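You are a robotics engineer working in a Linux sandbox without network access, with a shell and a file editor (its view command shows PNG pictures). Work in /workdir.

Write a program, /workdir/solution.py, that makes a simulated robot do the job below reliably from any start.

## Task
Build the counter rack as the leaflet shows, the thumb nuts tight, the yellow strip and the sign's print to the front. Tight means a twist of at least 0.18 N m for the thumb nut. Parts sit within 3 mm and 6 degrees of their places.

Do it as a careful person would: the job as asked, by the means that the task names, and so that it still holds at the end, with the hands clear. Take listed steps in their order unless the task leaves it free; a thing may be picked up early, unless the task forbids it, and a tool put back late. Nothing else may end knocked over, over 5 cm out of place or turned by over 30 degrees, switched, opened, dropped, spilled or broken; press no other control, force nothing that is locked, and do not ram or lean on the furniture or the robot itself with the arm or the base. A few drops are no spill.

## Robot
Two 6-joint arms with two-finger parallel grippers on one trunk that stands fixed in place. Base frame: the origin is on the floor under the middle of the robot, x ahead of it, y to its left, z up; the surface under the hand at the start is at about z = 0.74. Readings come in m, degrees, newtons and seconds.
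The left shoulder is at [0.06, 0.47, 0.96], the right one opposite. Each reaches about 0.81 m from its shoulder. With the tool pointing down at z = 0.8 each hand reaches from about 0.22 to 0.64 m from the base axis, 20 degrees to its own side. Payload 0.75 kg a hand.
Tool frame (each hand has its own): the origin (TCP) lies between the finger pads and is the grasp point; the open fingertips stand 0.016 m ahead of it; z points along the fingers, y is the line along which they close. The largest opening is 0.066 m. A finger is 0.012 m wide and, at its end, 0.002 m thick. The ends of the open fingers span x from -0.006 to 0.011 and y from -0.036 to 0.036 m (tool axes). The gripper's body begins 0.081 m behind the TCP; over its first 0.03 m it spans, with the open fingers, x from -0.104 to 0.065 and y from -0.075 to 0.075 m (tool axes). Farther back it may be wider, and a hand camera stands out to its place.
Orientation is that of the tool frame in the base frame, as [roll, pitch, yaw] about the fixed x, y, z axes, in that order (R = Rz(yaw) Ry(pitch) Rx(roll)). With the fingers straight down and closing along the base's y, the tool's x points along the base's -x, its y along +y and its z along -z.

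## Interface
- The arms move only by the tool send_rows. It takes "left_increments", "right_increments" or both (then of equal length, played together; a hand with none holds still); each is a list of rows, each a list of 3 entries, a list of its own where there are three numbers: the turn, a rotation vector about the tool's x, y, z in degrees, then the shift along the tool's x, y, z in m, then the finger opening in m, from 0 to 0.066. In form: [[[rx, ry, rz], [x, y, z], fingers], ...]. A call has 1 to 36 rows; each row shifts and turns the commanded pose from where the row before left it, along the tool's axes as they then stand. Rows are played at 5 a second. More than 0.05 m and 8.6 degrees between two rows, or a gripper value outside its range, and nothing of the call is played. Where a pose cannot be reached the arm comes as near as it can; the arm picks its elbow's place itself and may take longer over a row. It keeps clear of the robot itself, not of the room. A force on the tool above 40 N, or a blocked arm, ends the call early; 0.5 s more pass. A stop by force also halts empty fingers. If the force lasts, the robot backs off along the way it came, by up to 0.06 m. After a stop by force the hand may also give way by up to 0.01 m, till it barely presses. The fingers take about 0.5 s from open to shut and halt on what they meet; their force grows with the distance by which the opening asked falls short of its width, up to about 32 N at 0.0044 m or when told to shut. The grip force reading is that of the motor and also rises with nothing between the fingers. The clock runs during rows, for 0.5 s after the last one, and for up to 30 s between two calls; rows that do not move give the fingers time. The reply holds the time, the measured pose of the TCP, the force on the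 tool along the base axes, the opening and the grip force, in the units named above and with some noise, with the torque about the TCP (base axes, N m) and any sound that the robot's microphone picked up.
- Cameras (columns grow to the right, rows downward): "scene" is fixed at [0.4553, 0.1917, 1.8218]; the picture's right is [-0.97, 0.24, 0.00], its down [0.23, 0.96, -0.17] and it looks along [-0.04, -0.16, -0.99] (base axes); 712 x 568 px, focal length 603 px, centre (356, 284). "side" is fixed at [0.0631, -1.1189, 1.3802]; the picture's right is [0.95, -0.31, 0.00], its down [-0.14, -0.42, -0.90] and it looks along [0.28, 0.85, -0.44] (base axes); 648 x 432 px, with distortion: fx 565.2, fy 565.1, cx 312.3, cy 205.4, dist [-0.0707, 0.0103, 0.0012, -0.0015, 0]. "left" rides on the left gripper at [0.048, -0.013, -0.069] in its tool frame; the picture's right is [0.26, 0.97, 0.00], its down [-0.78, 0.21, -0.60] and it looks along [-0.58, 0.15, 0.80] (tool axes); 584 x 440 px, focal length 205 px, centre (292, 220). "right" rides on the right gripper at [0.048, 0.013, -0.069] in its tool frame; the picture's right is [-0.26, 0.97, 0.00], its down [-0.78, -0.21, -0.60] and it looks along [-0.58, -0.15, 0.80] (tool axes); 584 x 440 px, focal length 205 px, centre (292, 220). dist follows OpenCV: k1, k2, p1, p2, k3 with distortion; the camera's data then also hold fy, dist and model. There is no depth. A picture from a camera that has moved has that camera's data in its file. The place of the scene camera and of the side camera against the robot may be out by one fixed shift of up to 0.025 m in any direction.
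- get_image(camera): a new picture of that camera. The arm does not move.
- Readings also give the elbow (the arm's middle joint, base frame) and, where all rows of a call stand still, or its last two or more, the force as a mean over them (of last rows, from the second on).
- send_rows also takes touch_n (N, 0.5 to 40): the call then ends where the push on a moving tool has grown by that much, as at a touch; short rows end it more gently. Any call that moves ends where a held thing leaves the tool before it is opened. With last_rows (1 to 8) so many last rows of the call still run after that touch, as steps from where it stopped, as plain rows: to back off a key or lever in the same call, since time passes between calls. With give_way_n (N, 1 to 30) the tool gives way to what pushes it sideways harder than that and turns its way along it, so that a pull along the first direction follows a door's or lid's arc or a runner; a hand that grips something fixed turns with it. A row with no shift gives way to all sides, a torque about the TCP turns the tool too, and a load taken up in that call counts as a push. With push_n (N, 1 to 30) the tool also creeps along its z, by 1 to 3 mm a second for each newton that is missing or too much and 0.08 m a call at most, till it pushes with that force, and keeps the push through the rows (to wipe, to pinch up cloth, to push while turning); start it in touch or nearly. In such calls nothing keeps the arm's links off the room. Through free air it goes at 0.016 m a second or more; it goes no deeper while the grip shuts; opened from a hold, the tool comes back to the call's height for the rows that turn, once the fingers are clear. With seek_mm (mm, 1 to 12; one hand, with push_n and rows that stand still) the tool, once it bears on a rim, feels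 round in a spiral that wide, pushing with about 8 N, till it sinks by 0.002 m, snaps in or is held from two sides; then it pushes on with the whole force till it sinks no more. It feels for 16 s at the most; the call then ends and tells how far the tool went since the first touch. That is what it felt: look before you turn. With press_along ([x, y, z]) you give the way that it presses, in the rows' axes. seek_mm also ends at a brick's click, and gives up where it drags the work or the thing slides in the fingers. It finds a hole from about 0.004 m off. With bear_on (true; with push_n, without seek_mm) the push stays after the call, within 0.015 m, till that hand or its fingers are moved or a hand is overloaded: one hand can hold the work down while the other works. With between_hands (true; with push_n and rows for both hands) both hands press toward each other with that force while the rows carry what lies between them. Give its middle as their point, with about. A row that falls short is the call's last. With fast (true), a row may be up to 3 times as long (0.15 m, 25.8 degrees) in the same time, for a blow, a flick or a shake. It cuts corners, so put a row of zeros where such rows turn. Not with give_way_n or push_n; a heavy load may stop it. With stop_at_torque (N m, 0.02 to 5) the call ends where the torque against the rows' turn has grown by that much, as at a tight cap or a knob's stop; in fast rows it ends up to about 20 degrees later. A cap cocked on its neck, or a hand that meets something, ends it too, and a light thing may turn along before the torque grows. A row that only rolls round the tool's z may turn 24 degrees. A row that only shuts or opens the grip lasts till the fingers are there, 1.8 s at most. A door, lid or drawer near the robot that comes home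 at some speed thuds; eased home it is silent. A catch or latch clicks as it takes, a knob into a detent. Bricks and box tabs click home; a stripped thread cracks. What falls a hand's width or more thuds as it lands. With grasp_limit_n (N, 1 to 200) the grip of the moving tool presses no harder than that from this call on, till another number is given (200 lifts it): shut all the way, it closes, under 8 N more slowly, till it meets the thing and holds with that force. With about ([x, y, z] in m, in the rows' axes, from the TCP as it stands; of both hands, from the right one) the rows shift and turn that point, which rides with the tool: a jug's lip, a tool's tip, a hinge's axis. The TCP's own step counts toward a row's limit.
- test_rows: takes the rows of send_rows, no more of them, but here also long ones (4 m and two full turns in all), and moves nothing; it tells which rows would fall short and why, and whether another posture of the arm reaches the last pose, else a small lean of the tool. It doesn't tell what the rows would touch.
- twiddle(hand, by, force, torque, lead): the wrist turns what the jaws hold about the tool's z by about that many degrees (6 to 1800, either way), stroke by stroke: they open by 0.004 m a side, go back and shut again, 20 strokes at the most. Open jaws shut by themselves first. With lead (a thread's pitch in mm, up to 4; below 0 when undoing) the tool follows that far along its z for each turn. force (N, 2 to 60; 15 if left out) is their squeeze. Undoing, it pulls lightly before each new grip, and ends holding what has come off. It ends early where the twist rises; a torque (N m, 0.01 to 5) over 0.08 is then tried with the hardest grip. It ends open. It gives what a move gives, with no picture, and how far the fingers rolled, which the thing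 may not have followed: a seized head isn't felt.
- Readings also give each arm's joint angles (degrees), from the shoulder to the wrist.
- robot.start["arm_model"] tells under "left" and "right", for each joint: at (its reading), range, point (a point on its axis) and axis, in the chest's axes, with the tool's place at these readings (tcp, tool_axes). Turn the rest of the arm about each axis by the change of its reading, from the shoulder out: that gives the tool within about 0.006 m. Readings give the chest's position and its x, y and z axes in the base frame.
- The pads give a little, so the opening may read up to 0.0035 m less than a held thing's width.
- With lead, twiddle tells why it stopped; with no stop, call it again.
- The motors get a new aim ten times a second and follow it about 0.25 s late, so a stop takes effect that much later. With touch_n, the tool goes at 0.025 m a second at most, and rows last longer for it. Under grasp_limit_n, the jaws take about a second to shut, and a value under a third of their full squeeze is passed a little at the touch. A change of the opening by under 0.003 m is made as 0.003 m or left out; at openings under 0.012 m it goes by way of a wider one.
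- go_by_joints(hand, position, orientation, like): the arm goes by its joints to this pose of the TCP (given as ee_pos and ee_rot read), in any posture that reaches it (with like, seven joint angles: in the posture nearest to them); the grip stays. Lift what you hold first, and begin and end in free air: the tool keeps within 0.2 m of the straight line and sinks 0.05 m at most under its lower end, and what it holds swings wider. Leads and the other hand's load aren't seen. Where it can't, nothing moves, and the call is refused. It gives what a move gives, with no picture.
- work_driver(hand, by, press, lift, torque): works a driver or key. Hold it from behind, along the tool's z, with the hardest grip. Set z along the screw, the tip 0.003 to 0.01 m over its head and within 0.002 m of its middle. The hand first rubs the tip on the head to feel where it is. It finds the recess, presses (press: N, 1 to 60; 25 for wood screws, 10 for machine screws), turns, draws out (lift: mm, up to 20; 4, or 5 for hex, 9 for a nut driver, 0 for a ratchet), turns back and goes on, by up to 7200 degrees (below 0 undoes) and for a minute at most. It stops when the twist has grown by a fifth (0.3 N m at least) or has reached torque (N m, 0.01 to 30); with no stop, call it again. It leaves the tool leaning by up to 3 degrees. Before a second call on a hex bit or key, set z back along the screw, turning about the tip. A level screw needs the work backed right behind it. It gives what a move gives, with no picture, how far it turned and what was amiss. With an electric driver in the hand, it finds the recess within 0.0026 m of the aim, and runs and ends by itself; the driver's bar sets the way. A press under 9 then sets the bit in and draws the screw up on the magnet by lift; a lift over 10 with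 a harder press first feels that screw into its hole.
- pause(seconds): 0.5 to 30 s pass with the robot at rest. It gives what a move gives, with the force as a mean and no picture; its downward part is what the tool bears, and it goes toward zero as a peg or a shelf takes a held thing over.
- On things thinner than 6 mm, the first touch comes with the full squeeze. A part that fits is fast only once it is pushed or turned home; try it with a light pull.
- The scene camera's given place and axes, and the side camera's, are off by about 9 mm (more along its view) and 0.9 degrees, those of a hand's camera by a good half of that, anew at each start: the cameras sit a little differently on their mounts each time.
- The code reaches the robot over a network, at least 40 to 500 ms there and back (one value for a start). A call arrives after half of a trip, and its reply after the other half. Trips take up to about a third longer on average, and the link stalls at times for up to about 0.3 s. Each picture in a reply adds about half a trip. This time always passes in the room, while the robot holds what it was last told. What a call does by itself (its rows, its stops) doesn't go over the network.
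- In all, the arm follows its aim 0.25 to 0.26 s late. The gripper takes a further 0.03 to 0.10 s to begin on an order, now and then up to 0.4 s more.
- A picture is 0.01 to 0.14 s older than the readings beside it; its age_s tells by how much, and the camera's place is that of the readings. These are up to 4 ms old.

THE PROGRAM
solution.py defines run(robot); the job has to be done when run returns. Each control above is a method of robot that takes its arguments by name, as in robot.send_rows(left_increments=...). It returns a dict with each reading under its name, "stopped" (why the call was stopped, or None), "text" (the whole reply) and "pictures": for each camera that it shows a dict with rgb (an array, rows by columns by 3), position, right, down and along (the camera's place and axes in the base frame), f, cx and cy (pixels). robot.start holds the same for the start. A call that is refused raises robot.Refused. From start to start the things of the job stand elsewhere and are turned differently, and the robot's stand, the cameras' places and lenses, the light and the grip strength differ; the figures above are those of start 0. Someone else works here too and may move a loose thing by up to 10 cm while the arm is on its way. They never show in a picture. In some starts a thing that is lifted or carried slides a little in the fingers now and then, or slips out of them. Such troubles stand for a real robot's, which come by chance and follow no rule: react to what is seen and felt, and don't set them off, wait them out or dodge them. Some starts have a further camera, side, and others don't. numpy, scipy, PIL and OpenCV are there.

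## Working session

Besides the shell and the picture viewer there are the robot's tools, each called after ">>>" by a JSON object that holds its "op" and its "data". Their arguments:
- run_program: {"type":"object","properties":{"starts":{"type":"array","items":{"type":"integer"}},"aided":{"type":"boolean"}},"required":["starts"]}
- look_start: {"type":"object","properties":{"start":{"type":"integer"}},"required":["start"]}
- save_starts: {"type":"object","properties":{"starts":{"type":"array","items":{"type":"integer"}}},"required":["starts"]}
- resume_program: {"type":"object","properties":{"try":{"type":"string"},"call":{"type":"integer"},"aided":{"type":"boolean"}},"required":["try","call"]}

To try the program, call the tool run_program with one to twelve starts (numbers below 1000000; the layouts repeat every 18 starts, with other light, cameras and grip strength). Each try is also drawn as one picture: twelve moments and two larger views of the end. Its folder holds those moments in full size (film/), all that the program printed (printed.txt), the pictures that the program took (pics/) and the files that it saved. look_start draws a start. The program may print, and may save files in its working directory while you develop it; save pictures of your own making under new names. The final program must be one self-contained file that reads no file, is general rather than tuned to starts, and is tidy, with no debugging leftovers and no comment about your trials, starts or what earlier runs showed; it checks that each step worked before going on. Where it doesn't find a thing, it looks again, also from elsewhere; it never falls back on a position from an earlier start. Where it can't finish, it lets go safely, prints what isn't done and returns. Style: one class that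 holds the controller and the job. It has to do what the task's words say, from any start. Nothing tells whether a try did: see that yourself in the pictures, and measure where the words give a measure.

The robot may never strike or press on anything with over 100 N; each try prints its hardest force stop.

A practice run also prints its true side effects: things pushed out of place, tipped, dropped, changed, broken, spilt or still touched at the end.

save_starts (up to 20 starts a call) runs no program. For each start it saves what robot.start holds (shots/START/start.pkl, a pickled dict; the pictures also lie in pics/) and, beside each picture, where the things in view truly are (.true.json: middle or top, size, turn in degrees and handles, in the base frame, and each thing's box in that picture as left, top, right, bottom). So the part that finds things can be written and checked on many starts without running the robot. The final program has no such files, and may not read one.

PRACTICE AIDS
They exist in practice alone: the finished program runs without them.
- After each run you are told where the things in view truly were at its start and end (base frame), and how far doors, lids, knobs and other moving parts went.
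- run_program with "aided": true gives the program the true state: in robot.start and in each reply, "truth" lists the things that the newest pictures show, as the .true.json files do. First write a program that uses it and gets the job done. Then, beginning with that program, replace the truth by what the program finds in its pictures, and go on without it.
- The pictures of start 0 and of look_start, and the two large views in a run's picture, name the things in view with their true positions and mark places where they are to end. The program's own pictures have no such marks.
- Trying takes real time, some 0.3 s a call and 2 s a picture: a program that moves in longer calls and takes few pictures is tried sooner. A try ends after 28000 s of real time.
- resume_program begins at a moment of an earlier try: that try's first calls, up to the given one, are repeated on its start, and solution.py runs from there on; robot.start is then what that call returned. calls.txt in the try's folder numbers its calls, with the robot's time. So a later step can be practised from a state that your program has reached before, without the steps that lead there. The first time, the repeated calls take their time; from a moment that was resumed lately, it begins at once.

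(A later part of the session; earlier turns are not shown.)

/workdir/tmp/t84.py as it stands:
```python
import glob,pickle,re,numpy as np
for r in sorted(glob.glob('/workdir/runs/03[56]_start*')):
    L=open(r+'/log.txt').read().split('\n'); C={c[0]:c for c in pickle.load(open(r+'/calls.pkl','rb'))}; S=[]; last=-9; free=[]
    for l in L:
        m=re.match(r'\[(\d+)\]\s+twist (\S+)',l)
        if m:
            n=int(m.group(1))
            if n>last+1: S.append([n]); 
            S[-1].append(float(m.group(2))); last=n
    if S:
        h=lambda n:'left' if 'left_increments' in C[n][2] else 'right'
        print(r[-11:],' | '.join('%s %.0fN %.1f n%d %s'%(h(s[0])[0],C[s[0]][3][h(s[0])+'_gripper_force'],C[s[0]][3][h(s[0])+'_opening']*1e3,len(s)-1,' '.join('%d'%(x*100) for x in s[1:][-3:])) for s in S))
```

```bash
cd /workdir; awk '/===== the top pan/,/CHECKPOINT nut1/' runs/037_start55/log.txt | cut -c1-200; sed -i "s/03\[56\]_start/%s_start/; s/_start\*')):/_start*'%__import__('sys').argv[1])):/" tmp/t84.py; python3 tmp/t84.py 037
```

```text
[271] ===== the top pan t 609.9 cpu 141
[273]   fit ['left'] pan 451 0.93 strain 0.9 [-1.4  0.4 -1.2 -0.2 -0.2 -0.3] sd [0.1 0.1 0.1]
[273]   fit ['left'] pan 339 0.68 strain 0.8 [ 1.5 -0.5 -1.1  0.1  0.2 -0.3] sd [0.2 0.1 0.2]
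[273] PICK pan left cost 2.9 lean 32 32 [ -8.  41.  96. -40.  55. -56.] [ -39.   46.   54.  -29.   63. -116.] to [0.4076 0.0123 0.881 ]
[275]   fit ['left'] pan 500 0.86 strain 2.0 [ 0.2 -1.6  0.7 -0.2  0.7  0.2] sd [0.2 0.1 0.2]
[276] settle left True 0 [-0.1  0.3 -0.5] -> [-0.1  0.3 -0.5] [ 0.1 -0.3 -0.3]
[277]   fit ['left'] pan 452 0.88 strain 0.3 [ 0.4  0.4  0.5 -0.1 -0.1  0. ] sd [0.2 0.1 0.1]
[281]   fit ['left'] pan 175 0.78 strain 0.4 [ 0.4 -0.1 -0.9  0.4  0.3  0.2] sd [0.2 0.1 0.1]
[281]   fit ['left'] pan 178 0.8 strain 1.1 [ 0.5 -0.1 -6.9  0.4  0.3  0.1] sd [0.2 0.1 0.1]
[281]   fit ['left'] pan 174 0.78 strain 0.4 [ 0.  -0.3 -1.   0.3  0.2  0.3] sd [0.2 0.1 0.1]
[281]   fit ['left'] pan 176 0.78 strain 1.0 [ 0.  -0.3  5.   0.3  0.3  0.3] sd [0.3 0.1 0.1]
[281]   fit ['left'] pan 157 0.69 strain 1.9 [-0.2 -0.5 10.6  0.1  0.1  0.5] sd [0.2 0.1 0.2]
[281]   fit ['left'] pan 187 0.73 strain 2.6 [ 0.2  0.1 16.3 -0.6  0.4 -0.1] sd [0.2 0.1 0.2]
[281]   held [ 0.4  0.3  0.6  0.4 -0.   0. ] open 0.0144 [([0.407, 0.321, 0.798], -105.0, 1, [0.786, 0.811])]
[283]   fit ['right'] base+ 510 0.77 strain 0.7 [ 1.4  1.7 -1.3  0.5 -0.5  0. ] sd [0.2 0.2 0.4]
[284] WATCHER True [-0.1752 -0.0821  0.2028] 32
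[285]   fit ['left'] base+ 40 0.98 strain 0.5 [ 0.8  0.6  0.2 -0.1 -0.   0. ] sd [1.4 0.9 2.1]
[286]   fit ['right'] base+ 235 0.87 strain 0.6 [-0.3  0.2  0.4  0.  -0.1 -0.1] sd [0.2 0.2 0.5]
[286]   fit ['left', 'right'] pan 570 0.7 strain 1.6 [ 0.3 -0.  -1.   0.4  0.2  0.1] sd [0.2 0.1 0.1]
[286]   fit ['left', 'right'] pan 574 0.7 strain 1.8 [ 0.3 -0.  -6.9  0.5 -0.1  0.2] sd [0.2 0.1 0.2]
[286]   fit ['left', 'right'] pan 583 0.71 strain 1.5 [ 0.2  0.1 -0.9  0.4  0.3  0.1] sd [0.2 0.1 0.1]
[286]   fit ['left', 'right'] pan 566 0.69 strain 1.9 [-0.  -0.2  4.8  0.4 -0.1  0.4] sd [0.2 0.1 0.1]
[286]   fit ['left', 'right'] pan 572 0.7 strain 2.4 [ 0.1 -0.  11.1  0.5  0.3  0.1] sd [0.2 0.1 0.1]
[286]   fit ['left', 'right'] pan 573 0.67 strain 3.7 [ 0.2  0.  16.2 -0.5  0.3  0. ] sd [0.2 0.1 0.2]
[290] settle left True 3 [-1.1  1.5 -6.9] -> [-0.3  0.8 -1.7] [ 0.2 -0.5 -0.2]
[291]   fit ['left'] base+ 38 0.95 strain 0.6 [-0.1  0.   0.1 -0.1 -0.  -0.3] sd [1.3 0.8 2. ]
[292]   fit ['right'] base+ 201 0.87 strain 0.6 [ 0.2  0.  -0.   0.1  0.1  0. ] sd [0.2 0.2 0.6]
[292]   fit ['left', 'right'] pan 557 0.65 strain 2.1 [-0.1  0.1 -1.5 -0.1  0.4  0.2] sd [0.2 0.1 0.1]
[292]   fit ['left', 'right'] pan 570 0.7 strain 1.7 [ 0.2  0.  -6.9  0.5  0.3  0.2] sd [0.2 0.1 0.1]
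[292]   fit ['left', 'right'] pan 579 0.71 strain 1.5 [-0.1 -0.  -0.9  0.5 -0.   0.4] sd [0.2 0.1 0.1]
[292]   fit ['left', 'right'] pan 580 0.71 strain 1.9 [-0.2 -0.1  5.   0.6 -0.1  0.4] sd [0.3 0.1 0.1]
[292]   fit ['left', 'right'] pan 569 0.7 strain 2.4 [ 0.3 -0.1 10.9  0.5  0.3  0.2] sd [0.2 0.1 0.1]
[292]   fit ['left', 'right'] pan 546 0.66 strain 3.4 [-0.6 -0.3 16.6  0.4  0.2  0. ] sd [0.3 0.1 0.2]
[292] miss pan [-1.1 -0.6 15.9  0.1  0.5  0.1] TRUE (array([ -1. ,  -0.1, 167. ]), 'tilt', 1, 'yaw', -1, [0.894, 0.92])
[296] settle left True 3 [-2.6  0.4 -3.2] -> [ 0.8  0.4 -1.2] [ 0.2 -0.1 -0. ]
[297]   fit ['left'] base+ 34 0.89 strain 0.4 [-0.  -0.   0.1 -0.1  0.  -0. ] sd [1.3 0.8 2. ]
[298]   fit ['right'] base+ 212 0.89 strain 0.6 [-0.   0.1  0.1  0.1  0.   0. ] sd [0.2 0.2 0.6]
[298]   fit ['left', 'right'] pan 558 0.68 strain 1.6 [ 0.2 -0.  -1.1  0.6  0.3  0.2] sd [0.2 0.1 0.1]
[298]   fit ['left', 'right'] pan 567 0.67 strain 2.3 [ 0.1  0.1 -7.8 -0.2  0.3  0.3] sd [0.2 0.1 0.2]
[298]   fit ['left', 'right'] pan 555 0.68 strain 2.2 [-0.2 -0.3 -1.6  0.1  0.5  0.5] sd [0.3 0.1 0.2]
[298]   fit ['left', 'right'] pan 575 0.71 strain 2.6 [ 0.3 -0.   4.9  0.6  0.3  0.3] sd [0.2 0.1 0.1]
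[298]   fit ['left', 'right'] pan 537 0.63 strain 2.6 [ 0.2  0.1 10.4  0.   0.2  0.2] sd [0.2 0.1 0.2]
[298]   fit ['left', 'right'] pan 562 0.66 strain 3.3 [ 0.1  0.3 16.6 -0.1  0.7  0.1] sd [0.3 0.1 0.2]
[298] miss pan [-0.9  0.9 17.3  0.7 -0.2 -0.2] TRUE (array([ -1.1,   0.9, 168. ]), 'tilt', 1, 'yaw', -1, [0.894, 0.922])
[299] settle left True 0 [-0.6  0.1  1.4] -> [-0.6  0.1  1.4] [-0.1 -0.2 -0.2]
[300]   fit ['left'] base+ 40 1.0 strain 0.6 [ 0.  -0.3  0.1 -0.1  0.   0.2] sd [1.3 0.8 2. ]
[301]   fit ['right'] base+ 207 0.88 strain 0.2 [ 0.2  0.1  0.1 -0.   0.   0. ] sd [0.2 0.2 0.6]
[301]   fit ['left', 'right'] pan 580 0.72 strain 2.4 [ 0.2  0.  -1.2  0.6  0.3  0.2] sd [0.2 0.1 0.1]
[301]   fit ['left', 'right'] pan 574 0.71 strain 2.8 [ 0.4 -0.4 -7.9  0.4 -0.2  0.4] sd [0.2 0.1 0.1]
[301]   fit ['left', 'right'] pan 557 0.69 strain 2.0 [ 0.2  0.  -1.2  0.7 -0.1  0.3] sd [0.2 0.1 0.2]
[301]   fit ['left', 'right'] pan 538 0.64 strain 2.4 [-0.3 -0.   4.2 -0.1  0.5 -0.1] sd [0.3 0.1 0.2]
[301]   fit ['left', 'right'] pan 566 0.7 strain 2.8 [-0.5 -0.  10.7  0.7 -0.1  0.3] sd [0.3 0.1 0.1]
[301]   fit ['left', 'right'] pan 553 0.68 strain 3.6 [ 0.6 -0.1 16.5  0.5 -0.   0.3] sd [0.3 0.1 0.2]
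[301] miss pan [ 0.4 -0.7 19.1  0.1  0.1 -0.2] TRUE (array([  0.,   0., 170.]), 'tilt', 1, 'yaw', -1, [0.897, 0.923])
[302] settle left True 0 [-0.5  0.4 -0.8] -> [-0.5  0.4 -0.8] [ 0.1  0.1 -0.3]
[303]   fit ['left'] base+ 40 1.0 strain 0.4 [ 0.1 -0.   0.1 -0.1 -0.  -0.1] sd [1.3 0.8 2. ]
[304]   fit ['right'] base+ 199 0.86 strain 0.1 [-0.   0.1  0.1  0.   0.  -0. ] sd [0.2 0.2 0.6]
[304]   fit ['left', 'right'] pan 554 0.68 strain 2.2 [ 0.1  0.1 -1.1  0.8 -0.   0.3] sd [0.3 0.1 0.2]
[304]   fit ['left', 'right'] pan 551 0.68 strain 2.6 [ 0.4  0.3 -7.2  0.4  0.5 -0.1] sd [0.2 0.1 0.1]
[304]   fit ['left', 'right'] pan 570 0.7 strain 2.6 [ 0.4  0.2 -1.2  0.5  0.4 -0. ] sd [0.2 0.1 0.1]
[304]   fit ['left', 'right'] pan 549 0.67 strain 2.4 [ 0.2  0.1  4.9  0.8 -0.   0.3] sd [0.3 0.1 0.2]
[304]   fit ['left', 'right'] pan 588 0.72 strain 3.1 [ 0.1 -0.  10.6  0.6  0.2  0.2] sd [0.2 0.1 0.1]
[304]   fit ['left', 'right'] pan 521 0.62 strain 3.5 [ 0.2 -0.1 15.6 -0.5 -0.2  0.5] sd [0.2 0.1 0.2]
[304] miss pan [-0.8 -0.5 17.9  0.3 -0.2 -0.3] TRUE (array([ -1. ,  -0.1, 169. ]), 'tilt', 1, 'yaw', -1, [0.896, 0.922])
[307] LOWER 3 of 4 10.9 F [2.3, -2.4, 3.5]
[308]   fit ['left'] base+ 36 0.9 strain 0.8 [ 0.7 -0.6 -0.6 -0.   0.1  0.3] sd [1.2 0.6 1.9]
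[309]   fit ['right'] base+ 190 0.85 strain 0.8 [-0.3 -0.3  0.4  0.1 -0.1  0. ] sd [0.2 0.2 0.6]
[309]   fit ['left', 'right'] pan 562 0.68 strain 3.3 [-0.3 -0.1  0.  -0.2  4.8  0. ] sd [0.2 0.1 0.2]
[309]   fit ['left', 'right'] pan 521 0.64 strain 3.5 [-0.4 -0.4 -7.2 -1.3  5.8  0.3] sd [0.3 0.2 0.3]
[309]   fit ['left', 'right'] pan 563 0.69 strain 2.5 [-0.1 -0.1  0.1 -0.2  4.9  0. ] sd [0.2 0.1 0.2]
[309]   fit ['left', 'right'] pan 530 0.64 strain 2.6 [-1.  -0.4  5.2 -0.8  4.6  0.1] sd [0.2 0.1 0.2]
[309]   fit ['left', 'right'] pan 541 0.66 strain 3.1 [ 0.2  0.1 11.5 -0.6  4.7 -0.2] sd [0.2 0.2 0.3]
[309]   fit ['left', 'right'] pan 523 0.63 strain 3.6 [ 1.9  0.1 17.1 -1.3  4.9 -0.1] sd [0.3 0.1 0.2]
[309] miss pan [ 0.2  0.5  7.7 -0.7  4.   0.1] TRUE (array([  0.9,   1.1, 159. ]), 'tilt', 4, 'yaw', 0, [0.879, 0.918])
[311]   fit ['left'] base+ 40 1.0 strain 0.3 [-0.1  0.3 -0.  -0.1  0.   0. ] sd [1.2 0.8 2. ]
[312]   fit ['right'] base+ 217 0.87 strain 0.6 [ 0.2  0.  -0.8 -0.   0.  -0. ] sd [0.2 0.2 0.6]
[312]   fit ['left', 'right'] pan 571 0.68 strain 3.5 [-0.3 -0.1 -1.4  0.2  4.3  0.1] sd [0.2 0.1 0.2]
[312]   fit ['left', 'right'] pan 593 0.7 strain 2.8 [-0.4 -0.3 -7.5  0.2  4.3  0.2] sd [0.2 0.1 0.2]
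[312]   fit ['left', 'right'] pan 588 0.7 strain 2.5 [-0.7 -0.  -1.1  0.3  4.4  0.1] sd [0.2 0.1 0.2]
[312]   fit ['left', 'right'] pan 575 0.66 strain 3.0 [-1.1 -0.3  4.2 -0.4  4.3  0.5] sd [0.3 0.2 0.2]
[312]   fit ['left', 'right'] pan 582 0.66 strain 3.5 [-1.2 -0.6  9.9 -0.3  4.3  0.6] sd [0.2 0.1 0.1]
[312]   fit ['left', 'right'] pan 569 0.66 strain 4.2 [ 0.6 -0.4 15.3  0.4  4.1  0.3] sd [0.4 0.2 0.2]
[314] settle left True 1 [ 0.3  1.  -2.8] -> [-0.8  0.1 -1.2] [ 0.1  0.  -0.1]
[315]   fit ['left'] base+ 34 1.0 strain 0.4 [ 0.1 -0.3  0.1 -0.1 -0.  -0.2] sd [1.4 0.9 2. ]
[316]   fit ['right'] base+ 199 0.87 strain 0.5 [ 0.2  0.4  0.4  0.  -0.  -0. ] sd [0.2 0.2 0.6]
[316]   fit ['left', 'right'] pan 571 0.69 strain 3.4 [-1.1 -0.1 -1.3  0.5  4.2  0.3] sd [0.2 0.1 0.2]
[316]   fit ['left', 'right'] pan 569 0.66 strain 3.1 [-1.6  0.  -7.7 -0.4  4.3  0.5] sd [0.3 0.1 0.2]
[316]   fit ['left', 'right'] pan 575 0.69 strain 2.6 [ 0.   0.  -1.4  0.3  4.5 -0. ] sd [0.3 0.1 0.2]
[316]   fit ['left', 'right'] pan 592 0.7 strain 2.8 [ 0.8 -0.2  4.4  0.2  4.7  0.2] sd [0.3 0.1 0.2]
[316]   fit ['left', 'right'] pan 563 0.67 strain 3.3 [ 2.3 -0.5  9.9 -0.1  4.9  0.4] sd [0.4 0.1 0.2]
[316]   fit ['left', 'right'] pan 583 0.7 strain 4.0 [ 0.4 -0.  16.8  0.5  4.3  0.3] sd [0.2 0.1 0.2]
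[316] miss pan [ 0.  -0.8 16.8  0.6  0.1  0.2] TRUE (array([  0.,   0., 168.]), 'tilt', 1, 'yaw', 0, [0.895, 0.92])
[320] LOWER 4 of 4 16.2 F [3.3, -1.4, 1.9]
[321]   fit ['left'] base+ 44 0.85 strain 0.6 [-0.8  0.5  0.4 -0.  -0.1 -0.1] sd [0.8 0.5 1.8]
[322]   fit ['right'] base+ 196 0.85 strain 0.2 [ 0.  -0.1  0.   0.   0.   0. ] sd [0.2 0.2 0.6]
[322]   fit ['left', 'right'] pan 512 0.65 strain 3.7 [-0.9  0.3 -0.7 -0.5  5.1  0.2] sd [0.3 0.2 0.2]
[322]   fit ['left', 'right'] pan 547 0.72 strain 3.5 [-1.2  0.1 -6.4  0.3  5.2 -0.1] sd [0.3 0.1 0.2]
[322]   fit ['left', 'right'] pan 549 0.72 strain 3.5 [-1.   0.1 -0.3  0.3  5.1 -0.1] sd [0.3 0.1 0.2]
[322]   fit ['left', 'right'] pan 562 0.74 strain 3.6 [-1.   0.1  5.9  0.3  5.1  0.1] sd [0.2 0.1 0.2]
[322]   fit ['left', 'right'] pan 500 0.64 strain 3.7 [-0.5  0.1 10.9 -0.6  4.7 -0.1] sd [0.4 0.2 0.3]
[322]   fit ['left', 'right'] pan 560 0.74 strain 4.7 [ 0.4  0.  17.5  0.3  5.1  0. ] sd [0.3 0.1 0.2]
[322] miss pan [ 1.  -0.2  2.3 -0.4  0.7  0.6] TRUE (array([  0.9,   1.1, 152. ]), 'tilt', 0, 'yaw', 0, [0.881, 0.903])
[326]   fit ['right'] base+ 194 0.85 strain 0.2 [-0.  0.  0.  0.  0.  0.] sd [0.2 0.2 0.6]
[326]   fit ['right'] pan 429 0.64 strain 2.2 [ 0.5  1.7  0.  -1.   0.1  0.6] sd [0.2 0.3 0.3]
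[326]   fit ['right'] pan 427 0.64 strain 3.2 [-0.5  2.5 -1.9 -0.2 -0.2 -0.1] sd [0.2 0.2 0.3]
[326] miss pan [ 0.5  1.7  0.  -1.   0.1  0.6] TRUE (array([  0.9,   1.1, 152. ]), 'tilt', 0, 'yaw', 0, [0.881, 0.903])
[326] CHECKPOINT thetoppan
[326] ===== nut 1 t 751.0 cpu 214
[326] PICK nut right cost 0.9 lean 10 10 [33. 33. 99. -5. 39. 22.] [60. 41. 55. -5. 75. 31.] to [0.3598 0.0149 0.8851]
[329]   fit ['right'] nut 27 0.9 strain 0.3 [-0.6 -0.3  0.2  0.  -0.  -0. ] sd [0.7 0.2 1.3]
[330] settle right True 0 [ 0.2 -0.9 -1.1] -> [ 0.2 -0.9 -1.1] [ 0.   0.  -0.2]
[334]   fit ['right'] nut 27 1.0 strain 0.6 [ 0.2  0.3 -0.1  0.1 -0.5 -0. ] sd [0.7 0.3 0.7]
[334]   held [-0.6 -0.2  0.   0.1  0.5 -0. ] open 0.0263 [([0.466, -0.221, 0.782], 62.0, 0, [0.767, 0.798])]
[336]   fit ['right'] nut 18 0.67 strain 0.9 [ 0.8  0.3  0.2  0.3 -1.6 -0.1] sd [0.7 0.3 0.9]
[336]   fit ['right'] nut 21 0.91 strain 2.2 [ 0.4  0.2 -5.5  0.5  7.2 -0.1] sd [0.9 0.4 1.7]
[336]   fit ['right'] nut 26 1.0 strain 1.2 [-0.9  0.6 -3.1  0.7 -1.  -0.1] sd [1.1 0.4 1.3]
[336]   fit ['right'] nut 25 0.96 strain 1.1 [-1.3  1.   2.2  1.3 -1.6 -0.2] sd [1.1 0.5 1.3]
[336]   fit ['right'] nut 26 0.96 strain 2.6 [-1.7  0.9  7.5  1.1 -2.6 -0.2] sd [1.2 0.5 1.4]
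[336]   fit ['right'] nut 13 0.45 strain 2.1 [-9.1  3.3  1.3  4.2  5.1 -0.7] sd [1.4 0.7 2.6]
[346] nut examined True [-4, -2, 0] tilt 0 [([0.362, 0.018, 0.899], 77.0, 0, [0.884, 0.915])]
[346] PICK nut left cost 0.4 lean 0 0 [-57.  42.  54.  -0.  85. -57.] [-42.  42.  51.  -0.  86.  18.] to [0.4639 0.1032 0.8902]
[348]   fit ['left'] nut 26 0.93 strain 0.3 [-0.4  0.4  0.3  0.   0.   0. ] sd [0.6 0.3 1.4]
[350] settle left True 1 [-0.2  0.1 -2.9] -> [-0.8 -0.4 -1.5] [-0.2 -0.  -0.1]
[354]   fit ['left'] nut 20 0.95 strain 0.4 [ 0.2 -0.  -0.4  0.  -0.3  0. ] sd [0.5 0.4 0.8]
[354]   held [-0.4  0.1 -0.8  0.   0.3 -0. ] open 0.0262 [([0.362, 0.019, 0.915], 77.0, 0, [0.9, 0.931])]
[356]   fit ['left'] nut 20 1.0 strain 0.5 [ 0.2 -0.1 -0.2 -0.2  0.6  0. ] sd [0.5 0.4 0.8]
[356]   fit ['left'] pan 127 0.72 strain 1.0 [ 0.4  2.  -0.8 -0.   0.   0.8] sd [0.2 0.3 0.7]
[356]   stud [-0.2  0.5  0. ]
[359] settle left True 2 [ 0.7  0.5 -2. ] -> [-0.3 -0.5  0.6] [-0.2 -0.   0.1]
[361] DIP calls 4 depth 32.1 top [469.7 106.9 893.5] rest [ 1.3 -1.3 -1. ] F [9.5, -8.5, 13.8] (array([-98. ,  54.3, 169. ]), 'tilt', 0, 'yaw', 111, [0.894, 0.925])
[364]   fit ['left'] nut 20 1.0 strain 0.5 [ 0.2 -0.3 -0.3 -0.3  0.4  0. ] sd [0.5 0.4 0.8]
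[364]   fit ['left'] pan 132 0.71 strain 0.3 [ 0.2 -0.  -0.3 -0.1 -0.   0.1] sd [0.1 0.2 0.5]
[364]   stud [0.4 0.3 0. ]
[367] settle left True 2 [-0.7 -0.9  4.2] -> [ 0.   0.6 -0.4] [0.1 0.2 0. ]
[369] DIP calls 4 depth 32.1 top [464.9 103.5 892.5] rest [ 2.5 -1.2  0. ] F [11.8, -11.9, 19.1] (array([-94.8,  50.5, 169. ]), 'tilt', 1, 'yaw', 111, [0.893, 0.925])
[372]   fit ['left'] nut 19 0.95 strain 0.5 [ 0.2 -0.2 -0.2 -0.2  0.4  0. ] sd [0.5 0.4 0.8]
[372]   fit ['left'] pan 123 0.72 strain 0.5 [-0.1 -0.7 -0.1  0.1  0.1  0.2] sd [0.2 0.3 0.6]
[372]   stud [ 1.2 -0.1  0. ]
[376] settle left True 3 [ 0.1  0.6 -1.3] -> [ 0.  -0.3  1.1] [-0.  -0.1 -0.1]
[378] DIP calls 5 depth 32.1 top [464.8 103.5 892.5] rest [ 2.5 -1.1  0.3] F [-1.7, 0.8, 10.1] (array([-94.8,  51.5, 169. ]), 'tilt', 1, 'yaw', 111, [0.894, 0.925])
[381]   fit ['left'] nut 19 0.95 strain 0.6 [ 0.2 -0.2 -0.3 -0.3  0.6  0. ] sd [0.5 0.5 0.8]
[381]   fit ['left'] pan 127 0.71 strain 0.1 [ 0.1 -0.2 -0.  -0.   0.   0. ] sd [0.2 0.3 0.6]
[381]   stud [ 1.1 -0.1  0. ]
[384] settle left True 2 [-0.2 -0.9  1.5] -> [ 0.   0.5 -0.3] [-0.   0.2  0. ]
[386] DIP calls 4 depth 32.1 top [465.6 103.4 892.5] rest [ 2.3 -1.3  0.2] F [12.8, -12.0, 17.8] (array([-94.9,  52.5, 169. ]), 'tilt', 1, 'yaw', 112, [0.894, 0.925])
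[389]   fit ['left'] nut 20 1.0 strain 0.5 [ 0.2 -0.2 -0.3 -0.3  0.4  0. ] sd [0.5 0.4 0.8]
[389]   fit ['left'] pan 128 0.73 strain 0.2 [-0.2 -0.1  0.1  0.  -0.   0.1] sd [0.1 0.2 0.5]
[389]   stud [ 1.8 -1.   0. ]
[393] settle left True 3 [ 1.   2.9 -1.5] -> [-0.2 -0.3 -0.2] [-0.   0.1 -0.1]
[395] DIP calls 5 depth 32.1 top [463.7 102.8 892.5] rest [ 1.3 -0.9 -3.8] F [12.5, -12.2, 16.9] (array([-94.7,  49.5, 165. ]), 'tilt', 1, 'yaw', 111, [0.89, 0.921])
[398]   fit ['left'] nut 28 0.74 strain 0.8 [ 1.   0.7  0.3  0.   0.  -0. ] sd [0.6 0.3 1.1]
[398]   regrip z [-0.0002  0.0003  0.0332] F [18.4, -16.7, 2.4] T 0.03
[399] settle left True 0 [-0.8  0.1  0.3] -> [-0.8  0.1  0.3] [-0.1 -0.1 -0.2]
[401]   regrip z [-0.001   0.0014  0.0328] F [0.4, -0.3, 14.8] T 0.01
[402] settle left True 0 [-0.8  1.3 -0.7] -> [-0.8  1.3 -0.7] [-0.1  0.2 -0.2]
[404]   regrip z [-0.002   0.0025  0.0321] F [4.1, -4.0, 15.7] T 0.06
[407] settle left True 2 [-3.7  3.5 -4.1] -> [-0.1  0.9  1.4] [-0.3 -0.4 -0.1]
[409]   regrip z [-0.0011  0.0014  0.0337] F [-3.4, 1.3, 13.1] T 0.04
[411] settle left True 1 [-2.1  2.3 -1.1] -> [0.1 0.8 0.8] [-0.5 -0.2  0. ]
[413]   regrip z [-0.0019  0.0018  0.0329] F [-11.9, 10.4, 7.9] T 0.02
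[415] settle left True 1 [-2.5  2.3 -2.6] -> [-0.   0.3  2.1] [-0.3 -0.3 -0.2]
[417]   regrip z [-0.0007  0.0013  0.0338] F [3.6, -2.0, 15.9] T 0.06
[419] settle left True 1 [-2.1  1.9 -2.3] -> [-0.5  1.2 -0.8] [-0.2  0.1 -0.1]
[421]   regrip z [-0.0015  0.0019  0.0318] F [9.4, -8.4, 17.6] T 0.05
[424] settle left True 2 [-1.9  1.9 -0.8] -> [-0.2  1.2 -2.2] [ 0. -0.  0.]
[426]   regrip z [-0.0014  0.0018  0.0295] F [7.7, -5.7, 16.8] T 0.07
[428] settle left True 1 [-1.8  1.4 -4.8] -> [-0.6  0.  -1.7] [-0.2 -0.1  0.1]
[430] STOP send_rows stopped in row 9 (left hand): the torque grew by the amount asked; the commanded pose is now the measured one
[430]   regrip z [-0.0023  0.0008  0.0304] F [4.3, -3.7, 2.2] T -0.15
[433] settle left True 2 [-2.6  0.5 -3.1] -> [ 0.4 -1.5  0.3] [-0.1 -0.2  0.5]
[435]   twist 0.20 -145.7
[436]   twist 0.30 -138.2
[437]   twist 0.37 -133.4
[438]   twist 0.28 -128.0
[439]   twist 0.34 -120.8
[440]   twist 0.21 -114.8
[441]   twist 0.19 -106.9
[442]   twist 0.15 -98.5
[443]   twist 0.06 -90.4
[444] STOP send_rows stopped in row 3 (left hand): the held thing left the tool; the commanded pose is now the measured one
[444] FAULT stopped in row 3 (left hand): the held thing left the tool; the commanded pose is now the measured one ['fit_nut', 'tighten', 'draw_tight', 'send']
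[451] SURVEY edge 0.276 leaflet [0.692 0.04 ] [('base', [-2, 2, 0, -2]), ('pan', [-10, -1, -6, 0]), ('post board', [0.488, -0.258, 0.752]), ('sign board', [0.577, 0.312, 0.757]), ('nut', [-6, -1, 0]),
[453]   fit ['left'] nut 25 0.93 strain 1.5 [ 0.7 -5.   0.5  0.   0.   0. ] sd [0.7 0.4 1.4]
[455] settle left True 1 [ 0.1  1.8 -2.2] -> [ 0.3 -0.9 -0.3] [ 0.1 -0.  -0.2]
[456]   regrip z [0.0009 0.0002 0.033 ] F [2.7, -3.2, 4.0] T 0.01
[457] settle left True 0 [ 1.   0.7 -0.5] -> [ 1.   0.7 -0.5] [ 0.2 -0.1  0.1]
[459] STOP send_rows stopped in row 2 (left hand): the torque grew by the amount asked; the commanded pose is now the measured one
[459]   regrip z [-0.0005 -0.0002  0.0319] F [0.9, -0.8, 0.7] T -0.3
[460] settle left True 0 [ 0.1 -1.1 -1.3] -> [ 0.1 -1.1 -1.3] [-0.1 -0.1  1.3]
[462]   twist 0.38 -147.8
[463]   twist 0.35 -142.5
[464]   twist 0.26 -137.6
[465]   twist 0.35 -129.8
[466]   twist 0.41 -124.9
[469] CHECKPOINT nut1
037_start29 l 33N 26.4 n3 21 39 49 | l 33N 26.4 n4 23 32 42 | r 33N 26.4 n10 30 28 40 | r 33N 26.4 n4 32 41 47
037_start50 l 33N 26.3 n2 38 39 | l 33N 26.3 n3 26 33 44 | r 33N 26.3 n3 23 37 41 | r 34N 26.3 n5 35 38 41
037_start55 l 27N 26.2 n9 19 15 6 | l 27N 26.3 n5 26 35 41 | l 27N 26.3 n10 12 6 12 | l 27N 26.4 n10 8 7 7 | l 27N 26.3 n10 7 5 8 | l 27N 26.3 n10 10 6 8 | l 27N 26.0 n10 9 6 9 | l 27N 26.3 n10 4 8 8 | l 27N 26.3 n13 35 33 35
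037_start66 l 33N 26.1 n4 35 37 45 | l 33N 26.1 n7 24 34 40 | r 33N 26.1 n5 19 32 42 | r 33N 26.1 n4 23 34 42
037_start72 l 34N 26.3 n5 34 30 45 | l 33N 26.3 n5 28 38 44 | r 33N 26.3 n9 36 37 50 | r 32N 26.3 n5 34 36 44
037_start73 l 33N 26.2 n4 31 38 46 | l 33N 26.2 n6 26 37 42 | r 33N 25.8 n10 27 41 40 | r 33N 26.2 n3 24 39 43
037_start74 l 33N 26.3 n4 27 32 48 | l 32N 26.3 n3 20 28 50 | r 32N 25.9 n9 32 35 40 | r 32N 26.3 n10 36 28 35
037_start75 l 33N 26.1 n5 31 39 50 | l 33N 26.4 n4 28 38 43 | r 33N 26.1 n5 23 33 42 | r 33N 26.1 n4 33 37 45
037_start76 l 26N 26.3 n4 31 39 36 | l 25N 26.3 n5 33 37 50 | r 25N 26.3 n10 27 42 43 | r 25N 26.3 n7 28 35 43
037_start77 l 33N 26.2 n4 28 44 41 | l 33N 26.2 n8 26 32 43 | r 32N 26.2 n6 33 39 51 | r 33N 26.2 n4 25 44 55
037_start78 l 33N 26.3 n3 26 35 40 | l 33N 26.3 n5 22 36 40 | r 33N 26.3 n5 28 41 47 | r 33N 26.3 n5 28 44 48
037_start79 l 32N 26.2 n4 28 39 36 | l 33N 26.2 n5 33 36 44 | r 33N 26.2 n10 34 39 42 | r 33N 26.2 n8 32 36 46
```

```bash
cd /workdir; cat src/p8_job.py
```

```text
    # ---------------------------------------------------------------- placing the base

    def socket_grips(self, hand, places):
        """The best grips on each socket of the base, with the tool's poses as far as it can follow the places."""
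        for socket in SOCKETS:
            options = []
            for yaw, lean in grid(np.arange(0, 360, 30) * DEG, np.array([0, 12, -12, 24, -24, 36, -36, 48, -48]) * DEG):
                grip = gripping((*socket, SOCKET_GRIP), yaw, lean)
                tools = list(takewhile(lambda tool: reachable(hand, shift(z=0.025) @ tool, REACH - 0.005),
                                       (place @ grip for place in places)))
                if len(tools) > 1 and self.clearances(hand, tools[:1], SOCKET_OPENING, [OTHER[hand]]) > 3 * MM:
                    gaps = self.clearances(hand, tools, SOCKET_OPENING, [self.base, OTHER[hand]])
                    rolls = np.abs(np.diff([backward(hand, tool)[5] for tool in tools[:1] + tools]))
                    count = int(np.cumprod((gaps > 0.006) & (rolls < 1)).sum())
                    merit = 30 * min(gaps[:max(count, 1)].min(), 0.02) - abs(lean) - stretch(hand, tools[0])
                    options.append(SimpleNamespace(socket=socket, grip=grip, tools=tools[:count], merit=merit))
            yield from sorted(options, key=lambda option: -len(option.tools) - 4 * option.merit)[:8]

    def choose_sockets(self, places):
        """How many of the places the base can be taken through, and by which grips: with both hands, else with one."""
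        grips, best = {hand: list(self.socket_grips(hand, places)) for hand in HANDS}, (1, 0, {})
        for left, right in product(*grips.values()):
            if left.socket[0] != right.socket[0] and min(len(left.tools), len(right.tools)) >= best[0]:
                apart = [a[1, 3] > b[1, 3] + 0.05 and distances(
                    np.vstack([apply(a, BODY_POINTS), forearm_points("left", a)]), arm_solids("right", b)).min() > 0.02
                    for a, b in zip(left.tools, right.tools)]
                merit = left.merit + right.merit + 0.3 * (left.socket[1] != right.socket[1])
                best = max(best, (int(np.cumprod(apart).sum()), merit, {"left": left, "right": right}),
                           key=lambda option: option[:2])
        if best[0] < 2:
            best = max([best] + [(min(len(grip.tools), 8), grip.merit, {hand: grip})
                                 for hand in HANDS for grip in grips[hand]], key=lambda option: option[:2])
        return best[0], best[2]

    def slide_base(self, route):
        """Takes the base by its sockets as far along a route as one grip allows; tells whether it could.

        Two hands lift it a little, so that its feet don't catch on the table's edge.
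        """
        places = [level(self.base.place, TABLE)] + [lying_at(state) for state in route]
        count, grips = self.choose_sockets(places)
        if count < 2:
            return False
        paths, lift = {}, shift(z=0.014 if len(grips) > 1 else 0)
        for k, (hand, choice) in enumerate(grips.items()):
            self.travel(hand, self.raised(hand, choice.tools[0], choice.tools[0][2, 3] + 0.06), SOCKET_OPENING,
                        other_stays=k > 0)
            if not self.sight([self.base], self.look(hand), 7, 3).seen:
                raise RuntimeError("the base isn't where it was")
            self.close_in(hand, self.base, pose((self.base.place @ choice.grip)[:3, 3], choice.tools[0][:3, :3]))
        self.send({hand: self.rows_still(hand, 2, 0) for hand in grips})
        if min(map(self.opening, grips)) < SOCKET_RADIUS:
            raise RuntimeError("the fingers don't hold the base")
        for hand, choice in grips.items():
            self.relax(hand)
            error = lift @ pose((self.tool(hand) - choice.tools[0])[:3, 3])
            paths[hand] = [self.arms[hand].goal] + [backward(hand, error @ tool) for tool in choice.tools[:count]]
        self.follow(paths, 0.05, rest=2)
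        self.follow({hand: self.straight(hand, inverse(lift) @ self.planned(hand)) for hand in grips}, 0.02, rest=2)
        self.shift_parts(self.with_load(self.base), places[count - 1] @ inverse(self.base.place))
        for hand in grips:
            self.relax(hand)
        self.send({hand: self.rows_still(hand, 2, SOCKET_OPENING) for hand in grips})
        for hand in reversed(grips):
            self.rise(hand, 0.05)
            self.park(hand, other_stays=True)
        return True

    def place_base(self):
        """Slides and turns the base until it faces the robot with all its studs in reach."""
        for _ in range(6):
            self.examine(self.base)
            route = base_route(self.base.place, without(self.parts, self.with_load(self.base)), self.table_edge)
            if not route or not self.slide_base(route):
                break
            self.survey()
        self.examine(self.base)
        if abs(wrap(heading(self.base.place[:3, 0]) - FACING)) > 20 * DEG:
            raise RuntimeError("the base doesn't come to face the front")
        for hand, socket in zip(STUD_HANDS, SOCKETS):
            self.stud_seat(hand, self.base.place @ shift(*socket, SEAT + POST_SHOULDER))

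    # ---------------------------------------------------------------- fitting the parts

    def holder(self, kind):
        return next((hand for hand, arm in self.arms.items() if arm.held and arm.held.kind == kind), None)

    def mount(self, part, rack, local):
        """Takes a part to its seat on the rack, lets go of it and checks that it stands there."""
        style, hand = STYLES[part.kind], self.holder(part.kind)
        if hand is None:
            self.examine(part.carrier or part)
            if part is self.sign:
                self.examine(part)
            choice = self.choose_grip(HANDS, part, [rack[0].place @ local], style.entry + 0.012)
            if choice is None:
                raise RuntimeError("there is no grip for the %s" % part.kind)
            self.pick(part, choice)
            hand = choice.hand
        arm = self.arms[hand]
        seat = self.stance(hand, rack[0].place @ local @ style.spins, inverse(arm.hold), style.opening,
                           style.entry + 0.006, [part])[1]
        if seat is None:
            self.put_back(hand)
            raise RuntimeError("the %s can't be brought to its place as it is held" % part.kind)
        local = inverse(rack[0].place) @ seat
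        self.insert(hand, rack, local)
        self.let_go(hand)
        part.carrier = self.base
        self.check_seated(hand, part, rack, local)

    def check_seated(self, hand, part, rack, local):
        """Checks that a part which this hand has let go stands on its seat, and not where the hand left it."""
        if self.watched is None:
            self.watcher, self.watched = hand, self.find(rack, self.look(hand), 2, 0.5)
        view, seat = self.watch(rack), rack[0].place @ local
        seated, left = (locate(target(view, part.outline, guess, spread(guess, guess, 1, (2, 2, 0.5)),
                                      self.others(view.hand, [part]))) for guess in (seat, part.place))
        found = left if left.merit > 1.15 * seated.merit else seated
        if found.share < 0.35:
            self.forget(part)
            raise RuntimeError("the %s isn't seen in its place" % part.kind)
        part.place = found.place
        _, above, tilt = self.miss(part, seat)
        if above > 5 * MM or tilt > (8 if part is self.sign else 5) * DEG:
            raise RuntimeError("the %s doesn't stand straight in its place" % part.kind)
        part.place, part.fitted = seat, True

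    def loose(self, kind):
        """The parts of a kind that aren't fitted yet: first one that is held, then from left to right."""
        return sorted((part for part in self.of_kind(kind) if not part.fitted),
                      key=lambda part: (all(arm.held is not part for arm in self.arms.values()),
                                        part.carrier is not self.base, -part.place[1, 3]))

    def fit_guard(self):
        self.mount(self.guard, [self.base], shift(0, PEGS[0][1], SEAT))

    def fit_post(self, socket):
        self.mount(self.loose("post")[0], [self.base], shift(*socket, SEAT))

    def fit_pan(self):
        posts = self.of_kind("post")
        studs = np.array([apply(inverse(self.base.place) @ post.place, (0, 0, POST_TOP)) for post in posts])
        self.mount(self.pan, [self.base] + posts, shift(*studs[:, :2].mean(0), SEAT + POST_SHOULDER))

    def fit_sign(self):
        self.mount(self.sign, [self.pan] + self.of_kind("nut"), shift(0, SLOT_Y, PAN_FLOOR))

    # ---------------------------------------------------------------- the thumb nuts

    def stud_seat(self, hand, hole):
        """The pose of a nut that has just slipped onto the stud in a hole, tilted as far as the reach demands."""
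        foot = hole[:3, 3] + (POST_TOP - POST_SHOULDER - STYLES["nut"].entry) * UP
        for tilt in range(0, 10):
            seat = pointing(hand, foot, 0, tilt * DEG) @ turn(0, np.pi)
            if reachable(hand, shift(z=0.012) @ seat @ turn(2, np.pi) @ NUT_GRIP, REACH - 0.003):
                return seat
        raise RuntimeError("a stud is out of reach")

    def handy(self, hands, nut, place, rack=(), lean=0):
        """Whether one of these hands can take a nut at this place at this lean, even with the rack built."""
        style, gone, limit = STYLES["nut"], [nut] + self.loose("post") * (lean == 0), 1.3 if lean == 0 else 2.4
        self.reserved = list(rack)
        found = any(self.stance(hand, flat_side_up(place) @ ROUND, nut_grip(side * lean), style.opening, 0.045, gone,
                                limit)[1] is not None for hand in hands for side in {1, -1 if lean else 1})
        self.reserved = []
        return found

    def free_spots(self, nut):
        """Spots in the fitted pan and on the table with room for a nut and the fingers round it."""
        spots = self.table_spots[distances(self.table_spots, footprints(without(self.parts, [nut])), 1) > 0.045]
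        if self.pan.fitted:
            inside = apply(self.pan.place, grid((-0.04, -0.02, 0, 0.02, 0.04), (-0.05, -0.02), [PAN_FLOOR]))
            nuts = solids_of(without(self.of_kind("nut"), [nut]))
            spots = np.vstack([inside[distances(inside, nuts, 1) > 0.035], spots])
        return spots

    def move_nut(self, hands, nut, rack=()):
        """Stands a nut where it is handy for one of these hands, or else takes it a step towards that."""
        spots = [spot for spot in self.free_spots(nut) if distances(spot[None], rack)[0] > 0.03]
        for takers, attitude, lean in ((hands, 0, 0), (HANDS, 0, 0), (HANDS, 90, 45), (HANDS, 180, 135)):
            seats = [place for spot in spots for place in resting_poses(spot, NUT_RADIUS, NUT_HEIGHT)
                     if abs(tilt_of(place) - attitude * DEG) < DEG and self.handy(takers, nut, place, rack, lean)]
            choice = self.choose_grip(HANDS, nut, seats, 0.012)
            if choice:
                self.pick(nut, choice)
                return self.set_down(choice.hand, choice.seat)
        raise RuntimeError("there is no grip for a nut")

    def sort_nuts(self):
        """Stands up the nuts that have fallen over, and takes those away that the rack would overshadow."""
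        route = base_route(self.base.place, without(self.parts, [self.base] + self.of_kind("nut")), self.table_edge)
        rack = moved(lying_at(route[-1]) if route else self.base.place,
                     [box((0, 0, 0.08), (HALF_LENGTH + 0.01, HALF_DEPTH + 0.01, 0.08))])
        if self.holder("nut"):
            self.put_back(self.holder("nut"))
        if len(self.of_kind("nut")) < 4:
            raise RuntimeError("a nut isn't found")
        for nut in self.of_kind("nut"):
            for _ in range(5):
                self.examine_nut(nut)
                if tilt_of(nut.place) < 8 * DEG and self.handy(HANDS, nut, nut.place, rack):
                    break
                self.move_nut(HANDS, nut, rack)

    def holds_upright(self, hand):
        return tilt_of(self.arms[hand].hold @ NUT_GRIP) < 8 * DEG

    def fetch_nut(self, hand, seat):
        """Gets a nut into a hand from above, first any that lies in the pan; rights it or hands it on if need be."""
        holder = self.holder("nut")
        if holder == hand and self.holds_upright(hand):
            return None
        if holder:
            self.put_back(holder)
        if not self.loose("nut"):
            raise RuntimeError("no nut is found")
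        nut = min(self.loose("nut"), key=lambda part: (part.place[2, 3] < self.pan.place[2, 3],
                                                       norm(part.place[:3, 3] - SHOULDER[hand])))
        for _ in range(5):
            self.examine_nut(nut)
            choice = self.choose_grip([hand], nut, [seat], 0.01, [(0, NUT_GRIP)])
            if choice and tilt_of(nut.place) < 8 * DEG:
                return self.pick(nut, choice)
            self.move_nut([hand], nut)
        raise RuntimeError("the nut doesn't come to stand upright")

    def regrip(self, hand, nut):
        """Lets go of the nut on its stud, rolls the wrist back, grips again and presses down lightly."""
        arm = self.arms[hand]
        arm.goal, arm.way = self.joints(hand), np.zeros(6)
        rows = self.rows_along({hand: [self.aim_for(hand, arm.goal)]})[hand] + self.rows_still(hand, 1)
        rows += self.rows_still(hand, 1, STYLES["nut"].opening)
        self.send({hand: rows + self.rows_roll(hand, -STROKE / 2 - arm.goal[5], 23.5 * DEG) + self.rows_still(hand, 1)})
        tool = forward(hand, np.r_[backward(hand, nut.place @ NUT_GRIP)[:5], -STROKE / 2])
        self.settle(hand, tool, PINCH * UP, 1.8 * MM, 1.5 * DEG)
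        rows = self.rows_still(hand, 2, 0) + self.rows_along({hand: [self.pressing_aim(hand, -4 * UP)]})[hand]
        self.send({hand: rows + self.rows_still(hand, 1)})
        self.check_grip(hand, nut)

    def twist(self, hand):
        return self.reading[hand + "_wrist_torque"] @ -self.tool(hand)[:3, 2]

    def draw_tight(self, hand):
        """Turns the gripped nut on in small steps; tells whether the twist has reached its due.

        Fingers that begin to slide show as a twist that rises no more, which will do if it is high enough.
        """
        twists = [0.0]
        for step in range(26):
            angle = (5 if twists[-1] > TIGHT else 8) * DEG
            self.send({hand: self.rows_roll(hand, angle, 4.1 * DEG) + self.rows_still(hand, 1)})
            twists.append(self.twist(hand))
            if np.mean(twists[-2:]) > TIGHT + 0.08 or (step > 8 and np.mean(twists[-6:]) > TIGHT):
                return True
            if step > 8 and max(twists[-3:]) < TIGHT / 2:
                break
        return False

    def tighten(self, hand, nut):
        """Runs the nut down its stud stroke by stroke and tightens it."""
        floor = self.pan.place[2, 3] + PAN_FLOOR
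        for _ in range(15):
            self.regrip(hand, nut)
            free = self.send({hand: self.rows_roll(hand, STROKE, 12 * DEG)}, stop_at_torque=0.1)
            nut.place = shift(z=-min(PITCH * STROKE / (2 * np.pi), nut.place[2, 3] - floor)) @ nut.place
            if not free:
                self.regrip(hand, nut)
                if self.draw_tight(hand):
                    return
        self.forget(nut)
        raise RuntimeError("the nut turns without drawing tight")

    def look_past(self, hand, top):
        """A view of a stud's top from above, with the held nut drawn back as far as that takes."""
        arm = self.arms[hand]
        for back in np.arange(0, 0.04, 0.003):
            tool = top @ inverse(arm.hold) @ shift(-back)
            tool = self.raised(hand, tool, tool[2, 3] + 0.058)
            if not hidden(top[None, :3, 3], apply(tool, LENS), moved(tool @ arm.hold, NUT_SOLIDS), 0.007)[0]:
                break
        self.travel(hand, tool)
        return self.look(hand)

    def dip(self, hand, top):
        """Lowers the held nut over a stud's top until it bears on something; gives the pose at which it rests."""
        arm = self.arms[hand]
        over = shift(z=0.005) @ top @ inverse(arm.hold)
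        self.move(hand, over, 0.05)
        self.settle(hand, over, arm.hold[:3, 3], across=0.5 * MM)
        start = shift(z=(self.tool(hand) - self.planned(hand))[2, 3]) @ self.planned(hand)
        for depth in np.arange(0.011, 0.027, 0.003):
            self.move(hand, shift(z=-depth) @ start, 0.03, rest=2)
            rest = self.tool(hand) @ arm.hold
            if self.reading[hand + "_wrist_force"][2] > BEARING or rest[2, 3] < top[2, 3] - 0.007:
                break
        return rest

    def sight_stud(self, view, socket, height=None):
        """Where the top of the stud in a hole of the pan is; its height may be known from touching it."""
        if self.sight([self.pan], view, 3, 1).gone:
            raise RuntimeError("the top pan isn't where it was")
        x, y, z = apply(self.pan.place, (*socket, POST_TOP - POST_SHOULDER))
        return find_stud(view, np.array([x, y, height or z]))

    def slip_on(self, hand, socket, top):
        """Slips the held nut over a stud; gives where the stud's top is.

        A touch with the nut's rim tells the level at which the nut would only lie on the stud. That is
        felt anew whenever the nut has slid in the fingers.
        """
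        arm, depth, height, asides = self.arms[hand], np.inf, None, cycle(0.65 * np.array(SEARCH))
        for _ in range(11):
            view = self.look_past(hand, top)
            self.check_hold(hand, view)
            if not self.holds_upright(hand):
                raise RuntimeError("the nut has tipped in the fingers")
            if abs(arm.hold[2, 3] - depth) > 1.5 * MM:
                top[:3, 3], rim = self.sight_stud(view, socket), 0.006 * arm.hold[1, :3]
                height = apply(self.dip(hand, top @ pose(rim)), -rim)[2]
                depth = arm.hold[2, 3] if abs(height - top[2, 3] + MM) < 4.5 * MM else np.inf
            else:
                arm.hold[2, 3], top[:3, 3] = depth, self.sight_stud(view, socket, height)
                if 2.2 * MM < height - self.dip(hand, shift(*next(asides)) @ top)[2, 3] < 6 * MM:
                    return top
            self.move(hand, shift(z=max(0.008, top[2, 3] + 0.004 - (self.tool(hand) @ arm.hold)[2, 3]))
                      @ self.tool(hand), 0.05)
        raise RuntimeError("the nut doesn't slip onto the stud")

    def start_nut(self, hand, socket, seat):
        """Puts a nut on a stud and leaves the open fingers round it."""
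        arm, entry = self.arms[hand], shift(z=STYLES["nut"].entry)
        self.fetch_nut(hand, seat)
        nut = arm.held
        seat = self.stance(hand, seat @ ROUND, inverse(arm.hold), STYLES["nut"].opening, 0.008, [nut])[1]
        if seat is None:
            self.put_back(hand)
            raise RuntimeError("the nut can't be brought to its stud as it is held")
        self.make_room(hand, seat[:3, 3])
        seat = inverse(entry) @ self.slip_on(hand, socket, entry @ seat)
        # The fingers open while they still press, as an arm that relaxes may lift the nut off the stud.
        arm.held, nut.place, nut.carrier = None, shift(*(NUT_HEAD * (UP - seat[:3, 2]))) @ seat, self.base
        self.set_grip(hand, STYLES["nut"].opening)
        self.move(hand, nut.place @ NUT_GRIP, 0.03)
        view = self.look(hand)
        if not any(self.find([nut], view, 1.5, 0, guess).seen for guess in (level(seat), seat)):
            self.forget(nut)
            raise RuntimeError("the nut doesn't stay on the stud")
        return nut

    def fit_nut(self, hand, socket):
        """Puts a nut on a stud, unless one sits there from before, and screws it down."""
        seat = self.stud_seat(hand, self.pan.place @ shift(*socket))
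        nut = next((part for part in self.loose("nut") if part is not self.arms[hand].held
                    and norm((part.place - seat)[:2, 3]) < 0.008 and part.place[2, 3] > self.pan.place[2, 3]), None)
        if nut is None:
            nut = self.start_nut(hand, socket, seat)
        else:
            seat = self.stance(hand, seat @ ROUND, NUT_GRIP, STYLES["nut"].opening, 0.008, [nut])[1]
            if seat is None:
                raise RuntimeError("the nut can't be turned on its stud")
            nut.place = pose(nut.place[:3, 3], seat[:3, :3])
            self.reach_for(hand, nut, NUT_GRIP)
            nut.carrier = self.base
        self.tighten(hand, nut)
        self.relax(hand)
        self.set_grip(hand, STYLES["nut"].opening)
        self.rise(hand, 0.05)
        nut.place, nut.fitted = self.pan.place @ shift(*socket, PAN_FLOOR), True

    # ---------------------------------------------------------------- the job

    def recover(self):
        """Draws both hands up from whatever they are at, and looks at the table anew."""
        for hand, arm in self.arms.items():
            self.relax(hand)
            if arm.held is None and arm.grip == 0:
                self.set_grip(hand, min(OPEN, self.opening(hand) + 0.02))
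            if self.tool(hand)[2, 3] < 1:
                self.rise(hand, 0.05)
        if self.scene_fix is not None:
            self.survey()

    def attempt(self, name, step):
        """Does a step, with a fresh look at the table after each fault; tells whether it worked."""
        for tries in range(5):
            try:
                if tries:
                    self.recover()
                step()
                return True
            except (RuntimeError, self.robot.Refused) as fault:
                print("%s: %s" % (name, fault))
        return False

    def steps(self):
        return ([("finding the parts", self.get_bearings), ("sorting the nuts", self.sort_nuts),
                 ("the base", self.place_base), ("the guard", self.fit_guard)]
                + [("post %d" % (k + 1), partial(self.fit_post, at)) for k, at in enumerate(SOCKETS)]
                + [("the top pan", self.fit_pan)]
                + [("nut %d" % (k + 1), partial(self.fit_nut, STUD_HANDS[k], at)) for k, at in enumerate(SOCKETS)]
                + [("the sign", self.fit_sign)])

    def withdraw(self):
        for hand, arm in self.arms.items():
            if arm.held:
                self.put_back(hand)
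            self.park(hand)

    def build(self):
        undone = list(dropwhile(lambda step: self.attempt(*step), self.steps()))
        self.attempt("clearing the hands", self.withdraw)
        print("Not done: " + ", ".join(name for name, _ in undone) if undone else "The rack is built.")
```

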